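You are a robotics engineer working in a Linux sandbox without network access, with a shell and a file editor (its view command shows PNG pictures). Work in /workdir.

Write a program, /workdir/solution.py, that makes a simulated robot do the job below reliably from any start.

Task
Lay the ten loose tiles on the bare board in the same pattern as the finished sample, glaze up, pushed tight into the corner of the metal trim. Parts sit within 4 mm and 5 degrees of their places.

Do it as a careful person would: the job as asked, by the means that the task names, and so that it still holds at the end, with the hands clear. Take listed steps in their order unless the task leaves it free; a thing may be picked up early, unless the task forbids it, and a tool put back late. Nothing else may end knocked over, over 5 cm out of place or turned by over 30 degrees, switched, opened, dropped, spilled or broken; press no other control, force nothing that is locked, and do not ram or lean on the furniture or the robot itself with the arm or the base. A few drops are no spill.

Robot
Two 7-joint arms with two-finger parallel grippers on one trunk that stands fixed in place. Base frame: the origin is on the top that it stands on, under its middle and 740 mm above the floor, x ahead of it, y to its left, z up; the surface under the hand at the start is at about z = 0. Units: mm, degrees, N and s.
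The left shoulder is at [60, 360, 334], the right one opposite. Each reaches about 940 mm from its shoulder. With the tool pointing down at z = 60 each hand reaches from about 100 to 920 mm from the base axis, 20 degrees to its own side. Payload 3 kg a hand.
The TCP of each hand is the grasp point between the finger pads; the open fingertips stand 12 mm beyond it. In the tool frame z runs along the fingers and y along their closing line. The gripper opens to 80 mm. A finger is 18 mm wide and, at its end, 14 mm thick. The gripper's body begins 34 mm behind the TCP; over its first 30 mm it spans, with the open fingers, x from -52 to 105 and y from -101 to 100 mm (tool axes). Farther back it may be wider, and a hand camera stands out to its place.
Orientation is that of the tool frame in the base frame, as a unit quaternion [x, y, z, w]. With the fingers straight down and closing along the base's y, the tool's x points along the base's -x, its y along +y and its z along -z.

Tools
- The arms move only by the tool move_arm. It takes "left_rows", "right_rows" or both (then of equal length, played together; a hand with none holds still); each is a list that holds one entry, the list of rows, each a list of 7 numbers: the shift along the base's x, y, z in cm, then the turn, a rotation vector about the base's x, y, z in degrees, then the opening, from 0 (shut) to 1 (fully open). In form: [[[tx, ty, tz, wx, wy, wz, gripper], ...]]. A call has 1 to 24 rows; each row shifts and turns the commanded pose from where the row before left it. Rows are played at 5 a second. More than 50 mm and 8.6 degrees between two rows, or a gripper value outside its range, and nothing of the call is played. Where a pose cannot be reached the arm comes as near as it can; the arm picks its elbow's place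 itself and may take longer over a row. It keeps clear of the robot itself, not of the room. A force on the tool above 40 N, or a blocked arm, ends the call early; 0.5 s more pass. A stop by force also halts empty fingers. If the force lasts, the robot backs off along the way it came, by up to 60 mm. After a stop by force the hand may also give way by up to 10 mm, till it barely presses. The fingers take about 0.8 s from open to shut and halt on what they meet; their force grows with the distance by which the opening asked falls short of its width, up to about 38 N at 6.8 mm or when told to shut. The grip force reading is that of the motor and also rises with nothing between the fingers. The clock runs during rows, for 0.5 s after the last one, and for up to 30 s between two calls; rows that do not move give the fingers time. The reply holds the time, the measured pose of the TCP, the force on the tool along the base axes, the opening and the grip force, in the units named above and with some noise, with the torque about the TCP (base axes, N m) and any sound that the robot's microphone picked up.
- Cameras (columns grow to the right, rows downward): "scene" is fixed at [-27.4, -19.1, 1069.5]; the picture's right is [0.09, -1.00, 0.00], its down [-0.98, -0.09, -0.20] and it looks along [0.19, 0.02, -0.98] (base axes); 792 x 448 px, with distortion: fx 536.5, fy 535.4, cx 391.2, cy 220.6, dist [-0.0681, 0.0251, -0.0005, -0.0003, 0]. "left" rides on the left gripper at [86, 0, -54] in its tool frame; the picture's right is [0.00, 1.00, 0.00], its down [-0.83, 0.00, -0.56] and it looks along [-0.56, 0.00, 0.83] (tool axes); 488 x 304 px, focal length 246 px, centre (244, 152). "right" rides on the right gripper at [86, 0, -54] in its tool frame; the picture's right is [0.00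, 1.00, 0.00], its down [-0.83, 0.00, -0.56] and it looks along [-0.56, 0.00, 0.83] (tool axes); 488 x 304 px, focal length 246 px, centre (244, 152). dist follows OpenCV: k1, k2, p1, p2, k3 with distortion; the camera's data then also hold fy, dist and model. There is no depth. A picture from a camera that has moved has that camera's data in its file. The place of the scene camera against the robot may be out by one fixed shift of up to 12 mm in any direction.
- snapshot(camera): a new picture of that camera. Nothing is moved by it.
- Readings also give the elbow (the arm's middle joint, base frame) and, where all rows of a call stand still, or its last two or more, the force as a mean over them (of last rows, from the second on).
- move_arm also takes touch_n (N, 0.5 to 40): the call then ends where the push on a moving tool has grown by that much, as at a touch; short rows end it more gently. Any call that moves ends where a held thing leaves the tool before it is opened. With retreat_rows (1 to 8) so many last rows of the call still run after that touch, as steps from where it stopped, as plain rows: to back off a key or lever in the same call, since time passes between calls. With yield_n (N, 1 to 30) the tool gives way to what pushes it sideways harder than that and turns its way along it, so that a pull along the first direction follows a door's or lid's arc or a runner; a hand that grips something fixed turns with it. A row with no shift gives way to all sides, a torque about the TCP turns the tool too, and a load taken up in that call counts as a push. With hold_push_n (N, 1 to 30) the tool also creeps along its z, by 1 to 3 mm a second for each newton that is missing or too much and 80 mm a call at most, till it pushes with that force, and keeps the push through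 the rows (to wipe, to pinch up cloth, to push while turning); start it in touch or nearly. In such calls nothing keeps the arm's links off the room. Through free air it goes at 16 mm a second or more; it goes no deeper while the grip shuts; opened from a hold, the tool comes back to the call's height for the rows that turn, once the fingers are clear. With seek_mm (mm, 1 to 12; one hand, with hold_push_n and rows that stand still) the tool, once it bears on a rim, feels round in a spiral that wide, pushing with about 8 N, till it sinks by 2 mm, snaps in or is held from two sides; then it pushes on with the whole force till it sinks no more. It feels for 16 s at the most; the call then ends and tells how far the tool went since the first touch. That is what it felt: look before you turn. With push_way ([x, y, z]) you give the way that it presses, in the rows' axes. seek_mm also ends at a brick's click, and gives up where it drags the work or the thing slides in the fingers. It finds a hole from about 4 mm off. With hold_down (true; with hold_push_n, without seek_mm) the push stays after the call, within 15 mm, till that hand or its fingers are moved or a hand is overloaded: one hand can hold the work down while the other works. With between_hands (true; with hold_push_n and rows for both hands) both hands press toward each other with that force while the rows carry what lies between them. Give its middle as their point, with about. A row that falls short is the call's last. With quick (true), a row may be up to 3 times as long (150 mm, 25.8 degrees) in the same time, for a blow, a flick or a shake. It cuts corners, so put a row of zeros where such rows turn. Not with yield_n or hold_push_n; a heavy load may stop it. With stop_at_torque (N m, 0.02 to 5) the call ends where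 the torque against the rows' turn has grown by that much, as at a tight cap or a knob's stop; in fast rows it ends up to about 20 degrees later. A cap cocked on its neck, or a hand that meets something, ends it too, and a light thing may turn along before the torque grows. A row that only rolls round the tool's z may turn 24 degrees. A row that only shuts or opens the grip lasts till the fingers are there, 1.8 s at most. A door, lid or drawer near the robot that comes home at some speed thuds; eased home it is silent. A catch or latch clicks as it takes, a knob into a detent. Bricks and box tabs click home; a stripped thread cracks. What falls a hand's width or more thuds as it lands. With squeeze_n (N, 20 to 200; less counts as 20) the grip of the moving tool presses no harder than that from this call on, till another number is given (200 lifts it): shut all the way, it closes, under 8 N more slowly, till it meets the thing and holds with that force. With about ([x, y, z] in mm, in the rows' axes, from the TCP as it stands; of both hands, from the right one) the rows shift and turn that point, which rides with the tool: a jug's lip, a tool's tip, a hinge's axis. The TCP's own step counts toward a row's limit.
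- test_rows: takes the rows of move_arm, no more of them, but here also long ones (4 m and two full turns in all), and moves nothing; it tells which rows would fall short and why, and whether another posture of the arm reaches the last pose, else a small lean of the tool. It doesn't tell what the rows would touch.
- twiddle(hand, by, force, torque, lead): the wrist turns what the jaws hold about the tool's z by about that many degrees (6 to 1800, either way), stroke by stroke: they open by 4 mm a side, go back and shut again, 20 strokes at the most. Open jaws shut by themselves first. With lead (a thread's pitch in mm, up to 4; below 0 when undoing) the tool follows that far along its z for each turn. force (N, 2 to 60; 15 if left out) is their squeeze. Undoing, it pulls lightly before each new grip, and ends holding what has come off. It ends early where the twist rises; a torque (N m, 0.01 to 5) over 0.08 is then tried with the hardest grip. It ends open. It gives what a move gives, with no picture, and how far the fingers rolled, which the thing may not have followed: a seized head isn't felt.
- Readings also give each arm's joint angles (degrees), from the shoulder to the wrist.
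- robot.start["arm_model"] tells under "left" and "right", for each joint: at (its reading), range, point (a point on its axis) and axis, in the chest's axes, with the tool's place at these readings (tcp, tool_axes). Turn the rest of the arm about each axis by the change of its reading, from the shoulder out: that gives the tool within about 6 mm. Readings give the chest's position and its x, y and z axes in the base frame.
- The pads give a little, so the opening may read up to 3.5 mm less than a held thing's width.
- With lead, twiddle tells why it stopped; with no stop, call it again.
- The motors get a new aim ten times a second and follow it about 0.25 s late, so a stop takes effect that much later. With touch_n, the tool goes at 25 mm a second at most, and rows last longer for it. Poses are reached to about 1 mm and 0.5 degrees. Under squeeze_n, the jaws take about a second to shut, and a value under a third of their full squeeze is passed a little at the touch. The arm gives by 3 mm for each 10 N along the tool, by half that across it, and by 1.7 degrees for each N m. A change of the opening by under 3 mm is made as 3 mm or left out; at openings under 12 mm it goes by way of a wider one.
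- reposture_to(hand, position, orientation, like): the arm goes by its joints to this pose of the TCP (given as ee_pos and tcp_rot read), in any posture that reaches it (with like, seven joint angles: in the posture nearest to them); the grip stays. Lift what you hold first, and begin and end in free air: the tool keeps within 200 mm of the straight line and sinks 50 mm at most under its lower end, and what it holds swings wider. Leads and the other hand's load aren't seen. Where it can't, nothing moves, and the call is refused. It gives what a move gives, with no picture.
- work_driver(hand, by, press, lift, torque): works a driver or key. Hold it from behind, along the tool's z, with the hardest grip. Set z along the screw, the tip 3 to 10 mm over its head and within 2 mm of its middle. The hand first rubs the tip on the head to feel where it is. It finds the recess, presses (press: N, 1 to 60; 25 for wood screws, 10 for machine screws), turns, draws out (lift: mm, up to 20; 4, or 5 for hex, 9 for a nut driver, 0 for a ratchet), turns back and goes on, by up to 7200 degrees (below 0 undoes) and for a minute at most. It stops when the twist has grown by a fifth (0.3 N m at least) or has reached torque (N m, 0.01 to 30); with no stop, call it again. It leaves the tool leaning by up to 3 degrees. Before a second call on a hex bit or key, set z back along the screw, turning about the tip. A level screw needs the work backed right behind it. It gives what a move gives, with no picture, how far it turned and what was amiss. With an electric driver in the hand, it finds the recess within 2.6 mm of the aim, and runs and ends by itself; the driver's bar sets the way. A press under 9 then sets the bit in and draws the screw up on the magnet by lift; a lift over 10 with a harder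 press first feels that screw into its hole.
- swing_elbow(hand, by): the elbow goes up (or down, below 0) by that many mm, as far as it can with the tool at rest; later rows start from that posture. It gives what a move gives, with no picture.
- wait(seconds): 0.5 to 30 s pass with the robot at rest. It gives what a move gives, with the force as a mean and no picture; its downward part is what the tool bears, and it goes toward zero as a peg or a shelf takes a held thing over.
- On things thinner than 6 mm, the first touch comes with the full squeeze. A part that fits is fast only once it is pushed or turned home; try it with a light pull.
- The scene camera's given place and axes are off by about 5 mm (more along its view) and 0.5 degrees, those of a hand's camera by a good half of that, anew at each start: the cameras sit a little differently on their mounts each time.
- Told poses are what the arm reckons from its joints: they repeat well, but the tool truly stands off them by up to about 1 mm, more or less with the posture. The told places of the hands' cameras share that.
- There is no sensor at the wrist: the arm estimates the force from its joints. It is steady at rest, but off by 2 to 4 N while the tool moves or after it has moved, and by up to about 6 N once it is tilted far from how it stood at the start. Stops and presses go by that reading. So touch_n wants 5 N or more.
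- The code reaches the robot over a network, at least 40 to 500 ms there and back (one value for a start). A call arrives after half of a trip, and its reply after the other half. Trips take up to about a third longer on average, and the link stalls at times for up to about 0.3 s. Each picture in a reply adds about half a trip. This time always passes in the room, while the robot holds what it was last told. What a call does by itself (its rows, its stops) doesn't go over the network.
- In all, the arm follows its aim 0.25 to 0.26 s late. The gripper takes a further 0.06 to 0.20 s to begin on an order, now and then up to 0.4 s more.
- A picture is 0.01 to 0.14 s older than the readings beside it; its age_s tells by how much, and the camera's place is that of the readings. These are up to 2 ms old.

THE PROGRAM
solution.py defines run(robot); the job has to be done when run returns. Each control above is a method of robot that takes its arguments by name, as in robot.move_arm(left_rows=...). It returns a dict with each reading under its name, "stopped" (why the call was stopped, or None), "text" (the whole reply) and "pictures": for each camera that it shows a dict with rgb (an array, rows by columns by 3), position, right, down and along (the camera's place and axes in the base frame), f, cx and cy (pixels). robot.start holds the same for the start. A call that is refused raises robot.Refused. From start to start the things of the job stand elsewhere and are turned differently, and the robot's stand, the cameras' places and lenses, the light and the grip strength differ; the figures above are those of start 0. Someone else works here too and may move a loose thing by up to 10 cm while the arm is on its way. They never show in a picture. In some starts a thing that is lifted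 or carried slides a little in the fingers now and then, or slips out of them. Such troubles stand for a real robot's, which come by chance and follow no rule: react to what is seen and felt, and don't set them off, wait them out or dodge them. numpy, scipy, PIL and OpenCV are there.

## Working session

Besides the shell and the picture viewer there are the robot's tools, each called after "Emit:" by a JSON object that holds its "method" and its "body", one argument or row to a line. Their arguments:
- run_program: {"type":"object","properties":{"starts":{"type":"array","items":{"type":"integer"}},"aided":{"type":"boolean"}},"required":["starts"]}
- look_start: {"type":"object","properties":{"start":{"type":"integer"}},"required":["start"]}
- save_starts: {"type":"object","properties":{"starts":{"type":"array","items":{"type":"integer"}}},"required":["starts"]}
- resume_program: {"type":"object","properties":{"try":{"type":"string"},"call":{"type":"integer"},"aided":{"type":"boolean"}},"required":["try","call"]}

Start 0 reads:
time_s: 0.0
left_ee_pos: [644.4, 213.8, 291.1]
left_tcp_rot: [0.0, 1.0, 0.0, 0.0]
left_wrist_force: [0.0, 0.0, 0.0]
left_ft_torque: [0.0, 0.0, 0.0]
left_gripper_width: 79.9
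left_finger_force: 0.0
left_joint angles: [9.3, 11.5, 5.0, 109.8, -1.2, 58.7, 14.9]
left_elbow: [200.1, 330.0, 627.1]
right_ee_pos: [501.0, -249.9, 245.4]
right_tcp_rot: [0.0, 1.0, 0.0, 0.0]
right_wrist_force: [0.0, 0.0, 0.0]
right_ft_torque: [0.0, 0.0, 0.0]
right_gripper_width: 79.9
right_finger_force: 0.1
right_joint angles: [-3.7, -9.4, 17.7, 142.8, 3.9, 46.3, 11.0]
right_elbow: [87.9, -337.0, 659.2]
chest position: [0.1, -0.1, 334.1]
chest axes: [[1.0, 0.0004, 0.0], [-0.0004, 1.0, 0.0], [0.0, 0.0, 1.0]]
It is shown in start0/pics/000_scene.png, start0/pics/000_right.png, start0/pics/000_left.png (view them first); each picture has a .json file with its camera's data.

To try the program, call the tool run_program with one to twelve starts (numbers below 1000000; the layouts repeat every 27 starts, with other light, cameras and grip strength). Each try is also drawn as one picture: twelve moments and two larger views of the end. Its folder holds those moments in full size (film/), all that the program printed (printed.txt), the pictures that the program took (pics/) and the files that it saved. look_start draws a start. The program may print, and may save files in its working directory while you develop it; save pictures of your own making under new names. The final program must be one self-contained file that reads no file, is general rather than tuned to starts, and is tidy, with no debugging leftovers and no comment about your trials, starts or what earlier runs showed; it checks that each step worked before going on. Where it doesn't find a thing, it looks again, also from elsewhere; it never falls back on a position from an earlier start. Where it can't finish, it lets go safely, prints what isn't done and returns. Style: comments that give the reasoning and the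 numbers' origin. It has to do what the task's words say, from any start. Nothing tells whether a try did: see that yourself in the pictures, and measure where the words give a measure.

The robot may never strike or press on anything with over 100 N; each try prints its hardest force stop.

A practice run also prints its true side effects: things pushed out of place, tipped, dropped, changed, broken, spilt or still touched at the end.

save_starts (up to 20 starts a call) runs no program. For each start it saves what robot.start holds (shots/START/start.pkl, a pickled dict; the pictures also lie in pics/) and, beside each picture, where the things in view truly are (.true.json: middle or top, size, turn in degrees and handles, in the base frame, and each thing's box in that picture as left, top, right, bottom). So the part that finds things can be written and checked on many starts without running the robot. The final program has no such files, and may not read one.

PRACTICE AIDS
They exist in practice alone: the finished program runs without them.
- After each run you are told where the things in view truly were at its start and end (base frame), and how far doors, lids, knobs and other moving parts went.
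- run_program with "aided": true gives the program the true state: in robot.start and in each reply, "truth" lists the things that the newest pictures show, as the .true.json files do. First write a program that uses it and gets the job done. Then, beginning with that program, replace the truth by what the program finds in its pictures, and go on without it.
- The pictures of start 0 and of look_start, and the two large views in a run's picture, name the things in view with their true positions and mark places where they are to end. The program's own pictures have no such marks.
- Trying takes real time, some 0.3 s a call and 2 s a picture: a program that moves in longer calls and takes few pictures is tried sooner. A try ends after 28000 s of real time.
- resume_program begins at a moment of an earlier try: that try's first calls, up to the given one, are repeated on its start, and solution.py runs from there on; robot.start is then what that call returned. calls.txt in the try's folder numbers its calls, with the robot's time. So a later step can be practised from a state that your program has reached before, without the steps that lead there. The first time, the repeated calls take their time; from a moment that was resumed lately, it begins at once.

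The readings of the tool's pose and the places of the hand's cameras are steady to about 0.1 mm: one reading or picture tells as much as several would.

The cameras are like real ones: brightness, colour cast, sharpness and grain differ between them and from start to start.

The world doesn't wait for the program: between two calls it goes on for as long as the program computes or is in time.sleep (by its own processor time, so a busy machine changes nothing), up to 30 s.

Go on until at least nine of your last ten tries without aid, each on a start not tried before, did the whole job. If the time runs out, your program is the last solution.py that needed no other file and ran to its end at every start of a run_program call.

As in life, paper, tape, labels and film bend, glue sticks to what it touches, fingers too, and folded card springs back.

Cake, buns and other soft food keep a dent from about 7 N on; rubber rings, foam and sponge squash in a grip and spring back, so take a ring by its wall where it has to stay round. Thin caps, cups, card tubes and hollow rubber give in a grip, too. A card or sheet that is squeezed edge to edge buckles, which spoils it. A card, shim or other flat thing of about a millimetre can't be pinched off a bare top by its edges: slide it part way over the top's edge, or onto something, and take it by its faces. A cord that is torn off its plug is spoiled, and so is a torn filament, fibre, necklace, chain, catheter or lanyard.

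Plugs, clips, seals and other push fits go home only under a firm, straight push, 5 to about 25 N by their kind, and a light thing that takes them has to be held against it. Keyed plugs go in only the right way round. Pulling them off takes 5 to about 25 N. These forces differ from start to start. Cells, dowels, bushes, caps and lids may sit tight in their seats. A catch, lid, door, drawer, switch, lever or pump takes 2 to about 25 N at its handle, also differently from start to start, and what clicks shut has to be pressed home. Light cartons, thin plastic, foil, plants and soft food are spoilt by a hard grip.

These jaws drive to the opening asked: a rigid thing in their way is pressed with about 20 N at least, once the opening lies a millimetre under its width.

```bash
cd /workdir; ls -laR . | head -50; cat start0/pics/*.json; nproc; python3 -c "import cv2,scipy,numpy;print(cv2.__version__,scipy.__version__,numpy.__version__)"
```

```text
.:
total 16
drwxr-xr-x  4 agent agent 4096 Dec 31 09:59 .
drwxr-xr-x 22 root  root  4096 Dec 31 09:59 ..
drwxr-xr-x  2 agent agent 4096 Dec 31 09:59 pics
drwxr-xr-x  3 agent agent 4096 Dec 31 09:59 start0

./pics:
total 8
drwxr-xr-x 2 agent agent 4096 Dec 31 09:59 .
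drwxr-xr-x 4 agent agent 4096 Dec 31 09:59 ..

./start0:
total 12
drwxr-xr-x 3 agent agent 4096 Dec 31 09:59 .
drwxr-xr-x 4 agent agent 4096 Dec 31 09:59 ..
drwxr-xr-x 2 agent agent 4096 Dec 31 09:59 pics

./start0/pics:
total 760
drwxr-xr-x 2 agent agent   4096 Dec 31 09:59 .
drwxr-xr-x 3 agent agent   4096 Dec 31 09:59 ..
-rw-r--r-- 1 agent agent    193 Jan  1  1970 000_left.json
-rw-r--r-- 1 agent agent 170143 Jan  1  1970 000_left.png
-rw-r--r-- 1 agent agent    194 Jan  1  1970 000_right.json
-rw-r--r-- 1 agent agent 176089 Jan  1  1970 000_right.png
-rw-r--r-- 1 agent agent    274 Jan  1  1970 000_scene.json
-rw-r--r-- 1 agent agent 408422 Jan  1  1970 000_scene.png
{"position": [559.3, 214.0, 346.1], "right": [-0.0021, 1.0, -0.0005], "down": [0.8265, 0.0021, 0.5629], "along": [0.5629, 0.0008, -0.8265], "f": 245.5, "cx": 244.0, "cy": 152.0, "age_s": 0.025}{"position": [413.8, -250.4, 300.5], "right": [-0.0016, 1.0, -0.0001], "down": [0.8269, 0.0013, 0.5623], "along": [0.5623, 0.0009, -0.8269], "f": 245.5, "cx": 244.0, "cy": 152.0, "age_s": 0.036}{"position": [-27.4, -19.1, 1069.5], "right": [0.088, -0.9961, 0.0], "down": [-0.977, -0.0863, -0.1951], "along": [0.1944, 0.0172, -0.9808], "f": 536.5, "cx": 391.2, "cy": 220.6, "fy": 535.4, "dist": [-0.0681, 0.0251, -0.0005, -0.0003, 0], "model": "radial", "age_s": 0.087}2
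4.12.0 1.16.1 2.3.5
```

View /workdir/start0/pics/000_scene.png

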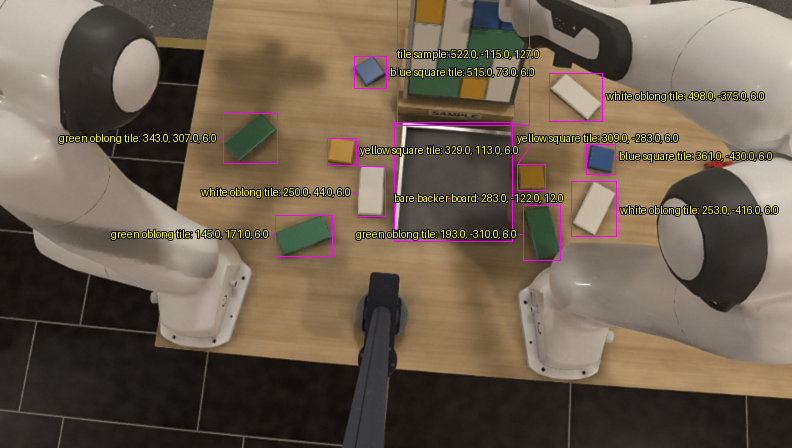

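View /workdir/start0/pics/000_right.png

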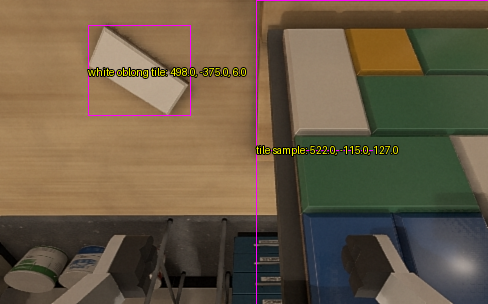

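View /workdir/start0/pics/000_left.png

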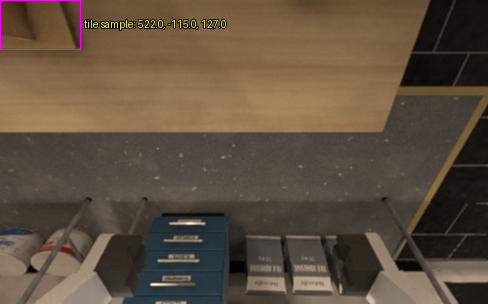

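Emit:
{"method": "save_starts", "body": {
  "starts": [0,1,2,3,4,5,6,7,8,9,10,11,12,13]
}}

```text
shots/0: start.pkl, pics/000_scene.true.json, pics/000_right.true.json, pics/000_left.true.json
shots/1: start.pkl, pics/000_scene.true.json, pics/000_right.true.json, pics/000_left.true.json
shots/2: start.pkl, pics/000_scene.true.json, pics/000_right.true.json, pics/000_left.true.json
shots/3: start.pkl, pics/000_scene.true.json, pics/000_right.true.json, pics/000_left.true.json
shots/4: start.pkl, pics/000_scene.true.json, pics/000_right.true.json, pics/000_left.true.json
shots/5: start.pkl, pics/000_scene.true.json, pics/000_right.true.json, pics/000_left.true.json
shots/6: start.pkl, pics/000_scene.true.json, pics/000_right.true.json, pics/000_left.true.json
shots/7: start.pkl, pics/000_scene.true.json, pics/000_right.true.json, pics/000_left.true.json
shots/8: start.pkl, pics/000_scene.true.json, pics/000_right.true.json, pics/000_left.true.json
shots/9: start.pkl, pics/000_scene.true.json, pics/000_right.true.json, pics/000_left.true.json
shots/10: start.pkl, pics/000_scene.true.json, pics/000_right.true.json, pics/000_left.true.json
shots/11: start.pkl, pics/000_scene.true.json, pics/000_right.true.json, pics/000_left.true.json
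shots/12: start.pkl, pics/000_scene.true.json, pics/000_right.true.json, pics/000_left.true.json
shots/13: start.pkl, pics/000_scene.true.json, pics/000_right.true.json, pics/000_left.true.json
```

```bash
cd /workdir; ls shots/0 shots/0/pics; cat shots/0/pics/000_scene.true.json; echo; cat shots/0/pics/000_right.true.json; python3 -c "
import pickle
d=pickle.load(open('shots/0/start.pkl','rb'))
for k,v in d.items():
    if k=='pictures':
        for c,p in v.items(): print(c,{a:(b if a!='rgb' else b.shape) for a,b in p.items()})
    else: print(k,v)
"
```

```text
shots/0:
pics
start.pkl

shots/0/pics:
000_left.json
000_left.png
000_left.true.json
000_right.json
000_right.png
000_right.true.json
000_scene.json
000_scene.png
000_scene.true.json
{"time_s": 0.0, "things": [{"name": "bare backer board", "centre": [283.0, -122.0, 12.0], "size": [226.0, 226.0, 24.0], "yaw": -90.0, "tilt": 0, "foot_top_z": [0.0, 24.0], "box": [394, 122, 512, 241]}, {"name": "yellow square tile", "centre": [309.0, -283.0, 6.0], "size": [51.0, 51.0, 12.0], "yaw": 7.0, "tilt": 0, "foot_top_z": [0.0, 12.0], "box": [517, 164, 545, 190]}, {"name": "white oblong tile", "centre": [250.0, 44.0, 6.0], "size": [103.0, 51.0, 12.0], "yaw": -178.0, "tilt": 0, "foot_top_z": [0.0, 12.0], "box": [357, 166, 385, 216]}, {"name": "white oblong tile", "centre": [253.0, -416.0, 6.0], "size": [103.0, 51.0, 12.0], "yaw": -25.0, "tilt": 0, "foot_top_z": [0.0, 12.0], "box": [571, 181, 616, 236]}, {"name": "blue square tile", "centre": [515.0, 73.0, 6.0], "size": [51.0, 51.0, 12.0], "yaw": 127.0, "tilt": 0, "foot_top_z": [0.0, 12.0], "box": [354, 56, 386, 88]}, {"name": "blue square tile", "centre": [361.0, -430.0, 6.0], "size": [51.0, 51.0, 12.0], "yaw": -9.0, "tilt": 0, "foot_top_z": [0.0, 12.0], "box": [586, 144, 615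, 174]}, {"name": "green oblong tile", "centre": [343.0, 307.0, 6.0], "size": [103.0, 51.0, 12.0], "yaw": -42.0, "tilt": 0, "foot_top_z": [0.0, 12.0], "box": [223, 113, 277, 163]}, {"name": "green oblong tile", "centre": [193.0, -310.0, 6.0], "size": [103.0, 51.0, 12.0], "yaw": 16.0, "tilt": 0, "foot_top_z": [0.0, 12.0], "box": [523, 205, 560, 260]}, {"name": "green oblong tile", "centre": [145.0, 171.0, 6.0], "size": [103.0, 51.0, 12.0], "yaw": -64.0, "tilt": 0, "foot_top_z": [0.0, 12.0], "box": [275, 215, 332, 256]}, {"name": "yellow square tile", "centre": [329.0, 113.0, 6.0], "size": [51.0, 51.0, 12.0], "yaw": 87.0, "tilt": 0, "foot_top_z": [0.0, 12.0], "box": [327, 138, 356, 165]}, {"name": "white oblong tile", "centre": [498.0, -375.0, 6.0], "size": [103.0, 51.0, 12.0], "yaw": -128.0, "tilt": 0, "foot_top_z": [0.0, 12.0], "box": [549, 73, 602, 121]}, {"name": "tile sample", "centre": [522.0, -115.0, 127.0], "size": [240.0, 200.0, 254.0], "yaw": -90.0, "tilt": 0, "foot_top_z": [0.0, 254.0], "box": [397, -15, 529, 125]}]}
{"time_s": 0.0, "things": [{"name": "bare backer board", "centre": [283.0, -122.0, 12.0], "size": [226.0, 226.0, 24.0], "yaw": -90.0, "tilt": 0, "foot_top_z": [0.0, 24.0]}, {"name": "yellow square tile", "centre": [309.0, -283.0, 6.0], "size": [51.0, 51.0, 12.0], "yaw": 7.0, "tilt": 0, "foot_top_z": [0.0, 12.0]}, {"name": "white oblong tile", "centre": [250.0, 44.0, 6.0], "size": [103.0, 51.0, 12.0], "yaw": -178.0, "tilt": 0, "foot_top_z": [0.0, 12.0]}, {"name": "white oblong tile", "centre": [253.0, -416.0, 6.0], "size": [103.0, 51.0, 12.0], "yaw": -25.0, "tilt": 0, "foot_top_z": [0.0, 12.0]}, {"name": "blue square tile", "centre": [515.0, 73.0, 6.0], "size": [51.0, 51.0, 12.0], "yaw": 127.0, "tilt": 0, "foot_top_z": [0.0, 12.0]}, {"name": "blue square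 tile", "centre": [361.0, -430.0, 6.0], "size": [51.0, 51.0, 12.0], "yaw": -9.0, "tilt": 0, "foot_top_z": [0.0, 12.0]}, {"name": "green oblong tile", "centre": [343.0, 307.0, 6.0], "size": [103.0, 51.0, 12.0], "yaw": -42.0, "tilt": 0, "foot_top_z": [0.0, 12.0]}, {"name": "green oblong tile", "centre": [193.0, -310.0, 6.0], "size": [103.0, 51.0, 12.0], "yaw": 16.0, "tilt": 0, "foot_top_z": [0.0, 12.0]}, {"name": "green oblong tile", "centre": [145.0, 171.0, 6.0], "size": [103.0, 51.0, 12.0], "yaw": -64.0, "tilt": 0, "foot_top_z": [0.0, 12.0]}, {"name": "yellow square tile", "centre": [329.0, 113.0, 6.0], "size": [51.0, 51.0, 12.0], "yaw": 87.0, "tilt": 0, "foot_top_z": [0.0, 12.0]}, {"name": "white oblong tile", "centre": [498.0, -375.0, 6.0], "size": [103.0, 51.0, 12.0], "yaw": -128.0, "tilt": 0, "foot_top_z": [0.0, 12.0], "box": [88, 25, 190, 115]}, {"name": "tile sample", "centre": [522.0, -115.0, 127.0], "size": [240.0, 200.0, 254.0], "yaw": -90.0, "tilt": 0, "foot_top_z": [0.0, 254.0], "box": [256, 0, 488, 304]}]}stopped None
text time_s: 0.0
left_ee_pos: [644.4, 213.8, 291.1]
left_tcp_rot: [0.0, 1.0, 0.0, 0.0]
left_wrist_force: [0.0, 0.0, 0.0]
left_ft_torque: [0.0, 0.0, 0.0]
left_gripper_width: 79.9
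left_finger_force: 0.0
left_joint angles: [9.3, 11.5, 5.0, 109.8, -1.2, 58.7, 14.9]
left_elbow: [200.1, 330.0, 627.1]
right_ee_pos: [501.0, -249.9, 245.4]
right_tcp_rot: [0.0, 1.0, 0.0, 0.0]
right_wrist_force: [0.0, 0.0, 0.0]
right_ft_torque: [0.0, 0.0, 0.0]
right_gripper_width: 79.9
right_finger_force: 0.1
right_joint angles: [-3.7, -9.4, 17.7, 142.8, 3.9, 46.3, 11.0]
right_elbow: [87.9, -337.0, 659.2]
chest position: [0.1, -0.1, 334.1]
chest axes: [[1.0, 0.0004, 0.0], [-0.0004, 1.0, 0.0], [0.0, 0.0, 1.0]]
time_s 0.0
left_ee_pos [644.4, 213.8, 291.1]
left_tcp_rot [0.0, 1.0, 0.0, 0.0]
left_wrist_force [0.0, 0.0, 0.0]
left_ft_torque [0.0, 0.0, 0.0]
left_gripper_width 79.9
left_finger_force 0.0
left_joint angles [9.3, 11.5, 5.0, 109.8, -1.2, 58.7, 14.9]
left_elbow [200.1, 330.0, 627.1]
right_ee_pos [501.0, -249.9, 245.4]
right_tcp_rot [0.0, 1.0, 0.0, 0.0]
right_wrist_force [0.0, 0.0, 0.0]
right_ft_torque [0.0, 0.0, 0.0]
right_gripper_width 79.9
right_finger_force 0.1
right_joint angles [-3.7, -9.4, 17.7, 142.8, 3.9, 46.3, 11.0]
right_elbow [87.9, -337.0, 659.2]
chest position [0.1, -0.1, 334.1]
chest axes [[1.0, 0.0004, 0.0], [-0.0004, 1.0, 0.0], [0.0, 0.0, 1.0]]
scene {'position': array([ -27.4,  -19.1, 1069.5]), 'right': array([ 0.088 , -0.9961,  0.    ]), 'down': array([-0.977 , -0.0863, -0.1951]), 'along': array([ 0.1944,  0.0172, -0.9808]), 'f': 536.5, 'cx': 391.2, 'cy': 220.6, 'fy': 535.4, 'dist': array([-0.0681,  0.0251, -0.0005, -0.0003,  0.    ]), 'model': 'radial', 'age_s': 0.087, 'rgb': (448, 792, 3)}
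right {'position': array([ 413.8, -250.4,  300.5]), 'right': array([-1.6e-03,  1.0e+00, -1.0e-04]), 'down': array([0.8269, 0.0013, 0.5623]), 'along': array([ 0.5623,  0.0009, -0.8269]), 'f': 245.5, 'cx': 244.0, 'cy': 152.0, 'age_s': 0.036, 'rgb': (304, 488, 3)}
left {'position': array([559.3, 214. , 346.1]), 'right': array([-2.1e-03,  1.0e+00, -5.0e-04]), 'down': array([0.8265, 0.0021, 0.5629]), 'along': array([ 5.629e-01,  8.000e-04, -8.265e-01]), 'f': 245.5, 'cx': 244.0, 'cy': 152.0, 'age_s': 0.025, 'rgb': (304, 488, 3)}
arm_model {'left': {'at': [9.32, 11.52, 5.03, 109.83, -1.17, 58.68, 14.88], 'range': [[-164.0, 164.0], [-99.0, 99.0], [-164.0, 164.0], [6.0, 174.0], [-164.0, 164.0], [-33.0, 179.0], [-209.0, 119.0]], 'point': [[60.0, 360.0, 0.0], [60.0, 360.0, 0.0], [122.3, 349.8, 309.7], [200.6, 329.6, 293.3], [559.6, 236.1, 164.2], [559.6, 236.1, 164.2], [644.6, 213.5, 57.3]], 'axis': [[0.0, 0.0, -1.0], [0.162, 0.9868, 0.0], [-0.1971, 0.0323, -0.9799], [0.2462, 0.9691, -0.0175], [-0.8259, 0.2192, 0.5195], [0.2565, 0.9665, 0.0], [-0.0003, 0.0001, 1.0]], 'slides': [False, False, False, False, False, False, False], 'tcp': [644.7, 213.5, -42.7], 'tool_axes': [[-1.0, -0.0003, -0.0003], [-0.0002, 1.0, -0.0001], [0.0003, -0.0001, -1.0]]}, 'right': {'at': [-3.7, -9.42, 17.7, 142.76, 3.95, 46.3, 11.04], 'range': [[-164.0, 164.0], [-99.0, 99.0], [-164.0, 164.0], [6.0, 174.0], [-164.0, 164.0], [-33.0, 179.0], [-209.0, 119.0]], 'point': [[60.0, -360.0, 0.0], [60.0, -360.0, 0.0], [8.4, -356.7, 311.8], [87.4, -336.6, 324.6], [414.5, -267.0, 118.8], [414.5, -267.0, 118.8], [500.9, -250.1, 11.7]], 'axis': [[0.0, 0.0, 1.0], [0.0645, 0.9979, 0.0], [-0.1633, 0.0105, 0.9865], [-0.2379, 0.97, -0.0497], [0.7094, 0.1385, -0.6911], [-0.1916, 0.9815, 0.0], [-0.0003, 0.0, -1.0]], 'slides': [False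, False, False, False, False, False, False], 'tcp': [500.9, -250.1, -88.3], 'tool_axes': [[-1.0, -0.0001, 0.0003], [-0.0001, 1.0, 0.0], [-0.0003, 0.0, -1.0]]}}
```

```bash
cd /workdir; mkdir -p tmp; python3 -c "
import pickle,cv2,numpy as np
ims=[pickle.load(open(f'shots/{i}/start.pkl','rb'))['pictures']['scene']['rgb'][:,:,::-1] for i in range(14)]
for k in range(2):
  s=ims[k*6:k*6+6]
  cv2.imwrite(f'tmp/m{k}.png',np.vstack([np.hstack(s[i:i+2]) for i in range(0,6,2)]))
"
```

```text
(no output)
```

View /workdir/tmp/m0.png

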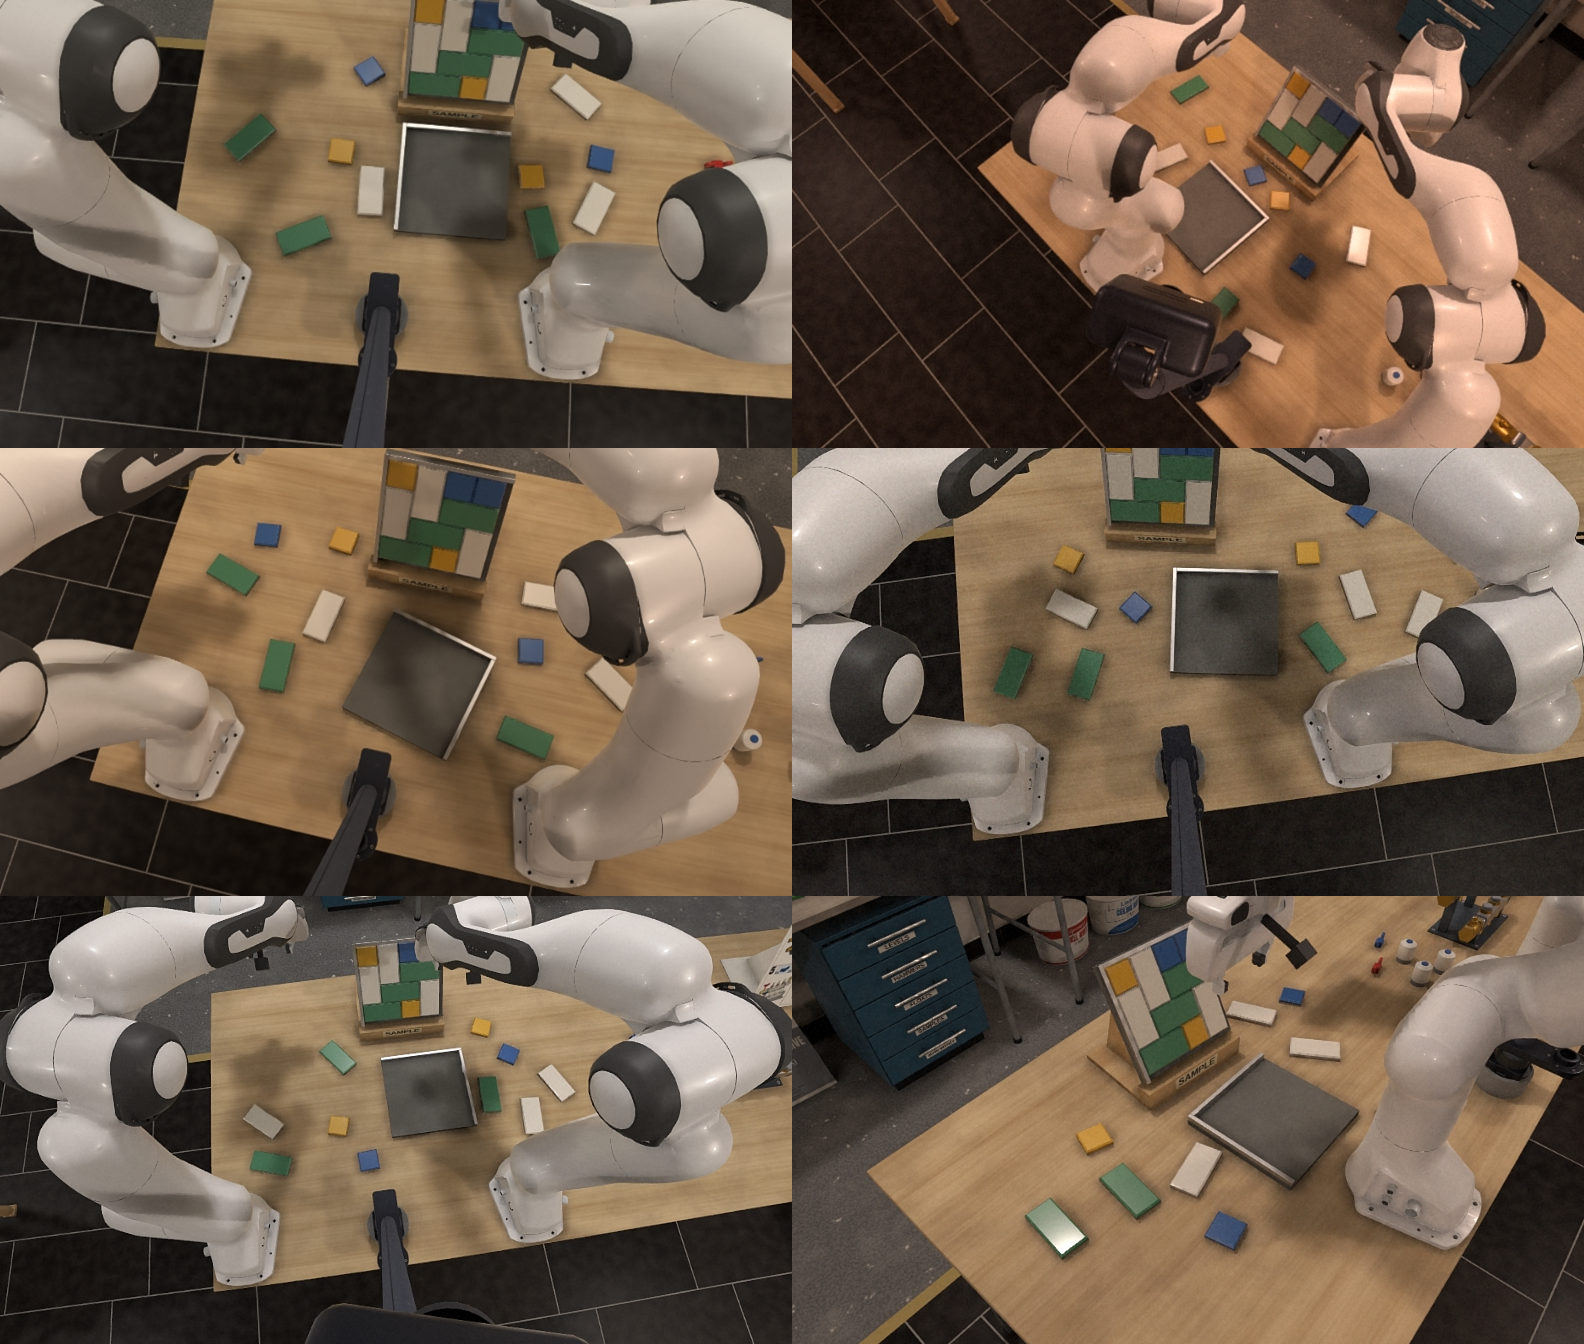

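View /workdir/tmp/m1.png

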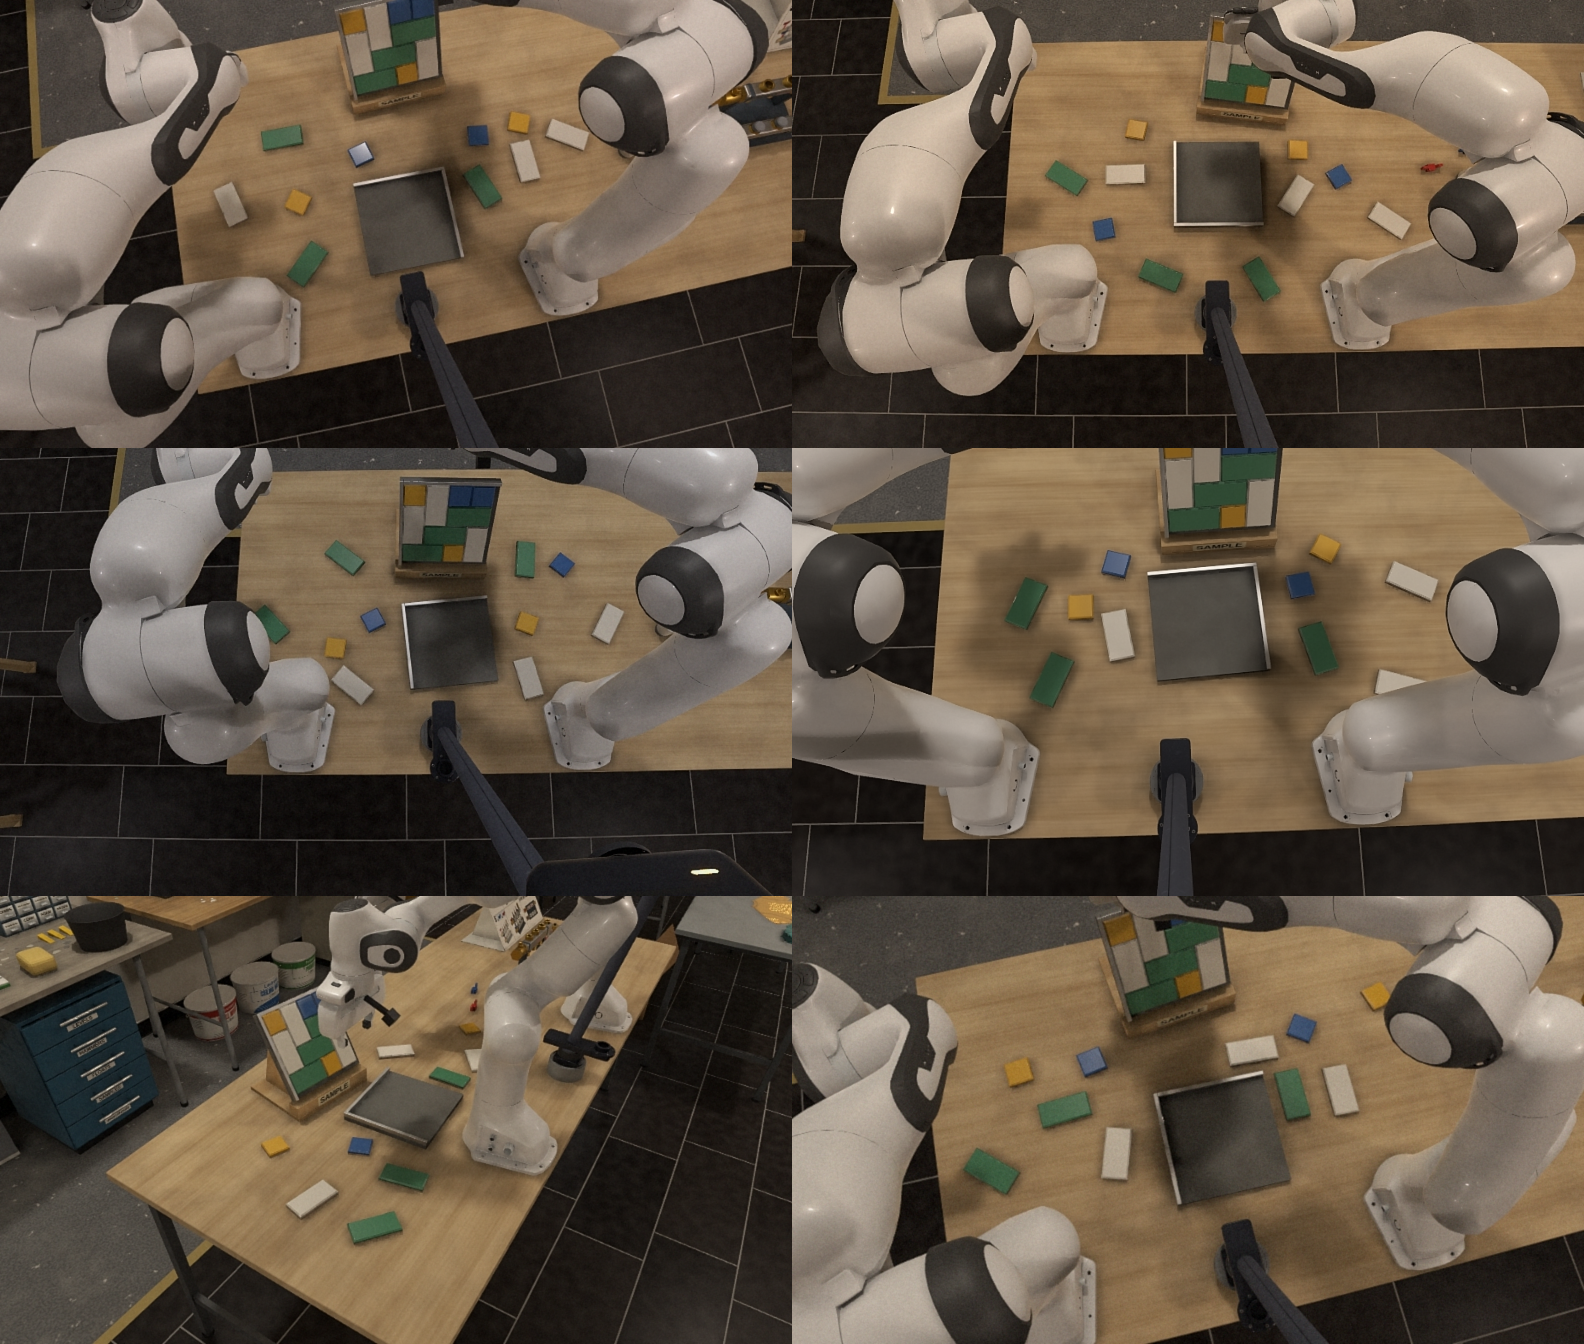

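Emit:
{"method": "save_starts", "body": {
  "starts": [14,15,16,17,18,19,20,21,22,23,24,25,26,27,28,29,30,31,32,33]
}}

```text
shots/14: start.pkl, pics/000_scene.true.json, pics/000_right.true.json, pics/000_left.true.json
shots/15: start.pkl, pics/000_scene.true.json, pics/000_right.true.json, pics/000_left.true.json
shots/16: start.pkl, pics/000_scene.true.json, pics/000_right.true.json, pics/000_left.true.json
shots/17: start.pkl, pics/000_scene.true.json, pics/000_right.true.json, pics/000_left.true.json
shots/18: start.pkl, pics/000_scene.true.json, pics/000_right.true.json, pics/000_left.true.json
shots/19: start.pkl, pics/000_scene.true.json, pics/000_right.true.json, pics/000_left.true.json
shots/20: start.pkl, pics/000_scene.true.json, pics/000_right.true.json, pics/000_left.true.json
shots/21: start.pkl, pics/000_scene.true.json, pics/000_right.true.json, pics/000_left.true.json
shots/22: start.pkl, pics/000_scene.true.json, pics/000_right.true.json, pics/000_left.true.json
shots/23: start.pkl, pics/000_scene.true.json, pics/000_right.true.json, pics/000_left.true.json
shots/24: start.pkl, pics/000_scene.true.json, pics/000_right.true.json, pics/000_left.true.json
shots/25: start.pkl, pics/000_scene.true.json, pics/000_right.true.json, pics/000_left.true.json
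shots/26: start.pkl, pics/000_scene.true.json, pics/000_right.true.json, pics/000_left.true.json
shots/27: start.pkl, pics/000_scene.true.json, pics/000_right.true.json, pics/000_left.true.json
shots/28: start.pkl, pics/000_scene.true.json, pics/000_right.true.json, pics/000_left.true.json
shots/29: start.pkl, pics/000_scene.true.json, pics/000_right.true.json, pics/000_left.true.json
shots/30: start.pkl, pics/000_scene.true.json, pics/000_right.true.json, pics/000_left.true.json
shots/31: start.pkl, pics/000_scene.true.json, pics/000_right.true.json, pics/000_left.true.json
shots/32: start.pkl, pics/000_scene.true.json, pics/000_right.true.json, pics/000_left.true.json
shots/33: start.pkl, pics/000_scene.true.json, pics/000_right.true.json, pics/000_left.true.json
```

Emit:
{"method": "look_start", "body": {
  "start": 2
}}

```text
time_s: 0.0
left_ee_pos: [460.3, 355.0, 310.6]
left_tcp_rot: [0.0, 1.0, 0.0, 0.0]
left_wrist_force: [0.0, 0.0, 0.0]
left_ft_torque: [0.0, 0.0, 0.0]
left_gripper_width: 79.9
left_finger_force: 0.1
left_joint angles: [-0.7, -24.3, 1.4, 147.1, 0.7, 57.3, 0.2]
left_elbow: [5.1, 357.1, 656.0]
right_ee_pos: [675.3, -30.3, 284.7]
right_tcp_rot: [0.0, 1.0, 0.0, 0.0]
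right_wrist_force: [0.0, 0.0, 0.0]
right_ft_torque: [0.0, 0.0, 0.0]
right_gripper_width: 79.9
right_finger_force: 0.1
right_joint angles: [25.9, 29.0, 2.9, 84.8, -1.5, 66.2, 29.0]
right_elbow: [260.9, -258.1, 570.9]
chest position: [0.1, 0.1, 334.0]
chest axes: [[1.0, 0.0004, 0.0], [-0.0004, 1.0, 0.0], [0.0, 0.0, 1.0]]
pictures: runs/003_start2/pics/000_scene.png, runs/003_start2/pics/000_right.png, runs/003_start2/pics/000_left.png
```

Emit:
{"method": "look_start", "body": {
  "start": 5
}}

```text
time_s: 0.0
left_ee_pos: [351.8, 425.7, 316.4]
left_tcp_rot: [0.0, 1.0, 0.0, 0.0]
left_wrist_force: [0.0, 0.0, 0.0]
left_ft_torque: [0.0, 0.0, 0.0]
left_gripper_width: 80.0
left_finger_force: 0.0
left_joint angles: [-1.2, -47.0, -10.9, 161.3, -8.7, 65.5, -5.0]
left_elbow: [-116.1, 372.0, 609.0]
right_ee_pos: [538.2, 39.7, 288.9]
right_tcp_rot: [-0.001, 1.0, 0.0, 0.0]
right_wrist_force: [0.0, 0.0, 0.0]
right_ft_torque: [0.0, 0.0, 0.0]
right_gripper_width: 80.0
right_finger_force: 0.0
right_joint angles: [35.8, 15.1, 4.4, 105.1, -1.3, 59.9, 40.7]
right_elbow: [186.9, -259.8, 618.1]
chest position: [-0.0, 0.0, 333.9]
chest axes: [[1.0, 0.0004, 0.0], [-0.0004, 1.0, 0.0], [0.0, 0.0, 1.0]]
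pictures: runs/004_start5/pics/000_scene.png, runs/004_start5/pics/000_right.png, runs/004_start5/pics/000_left.png
```

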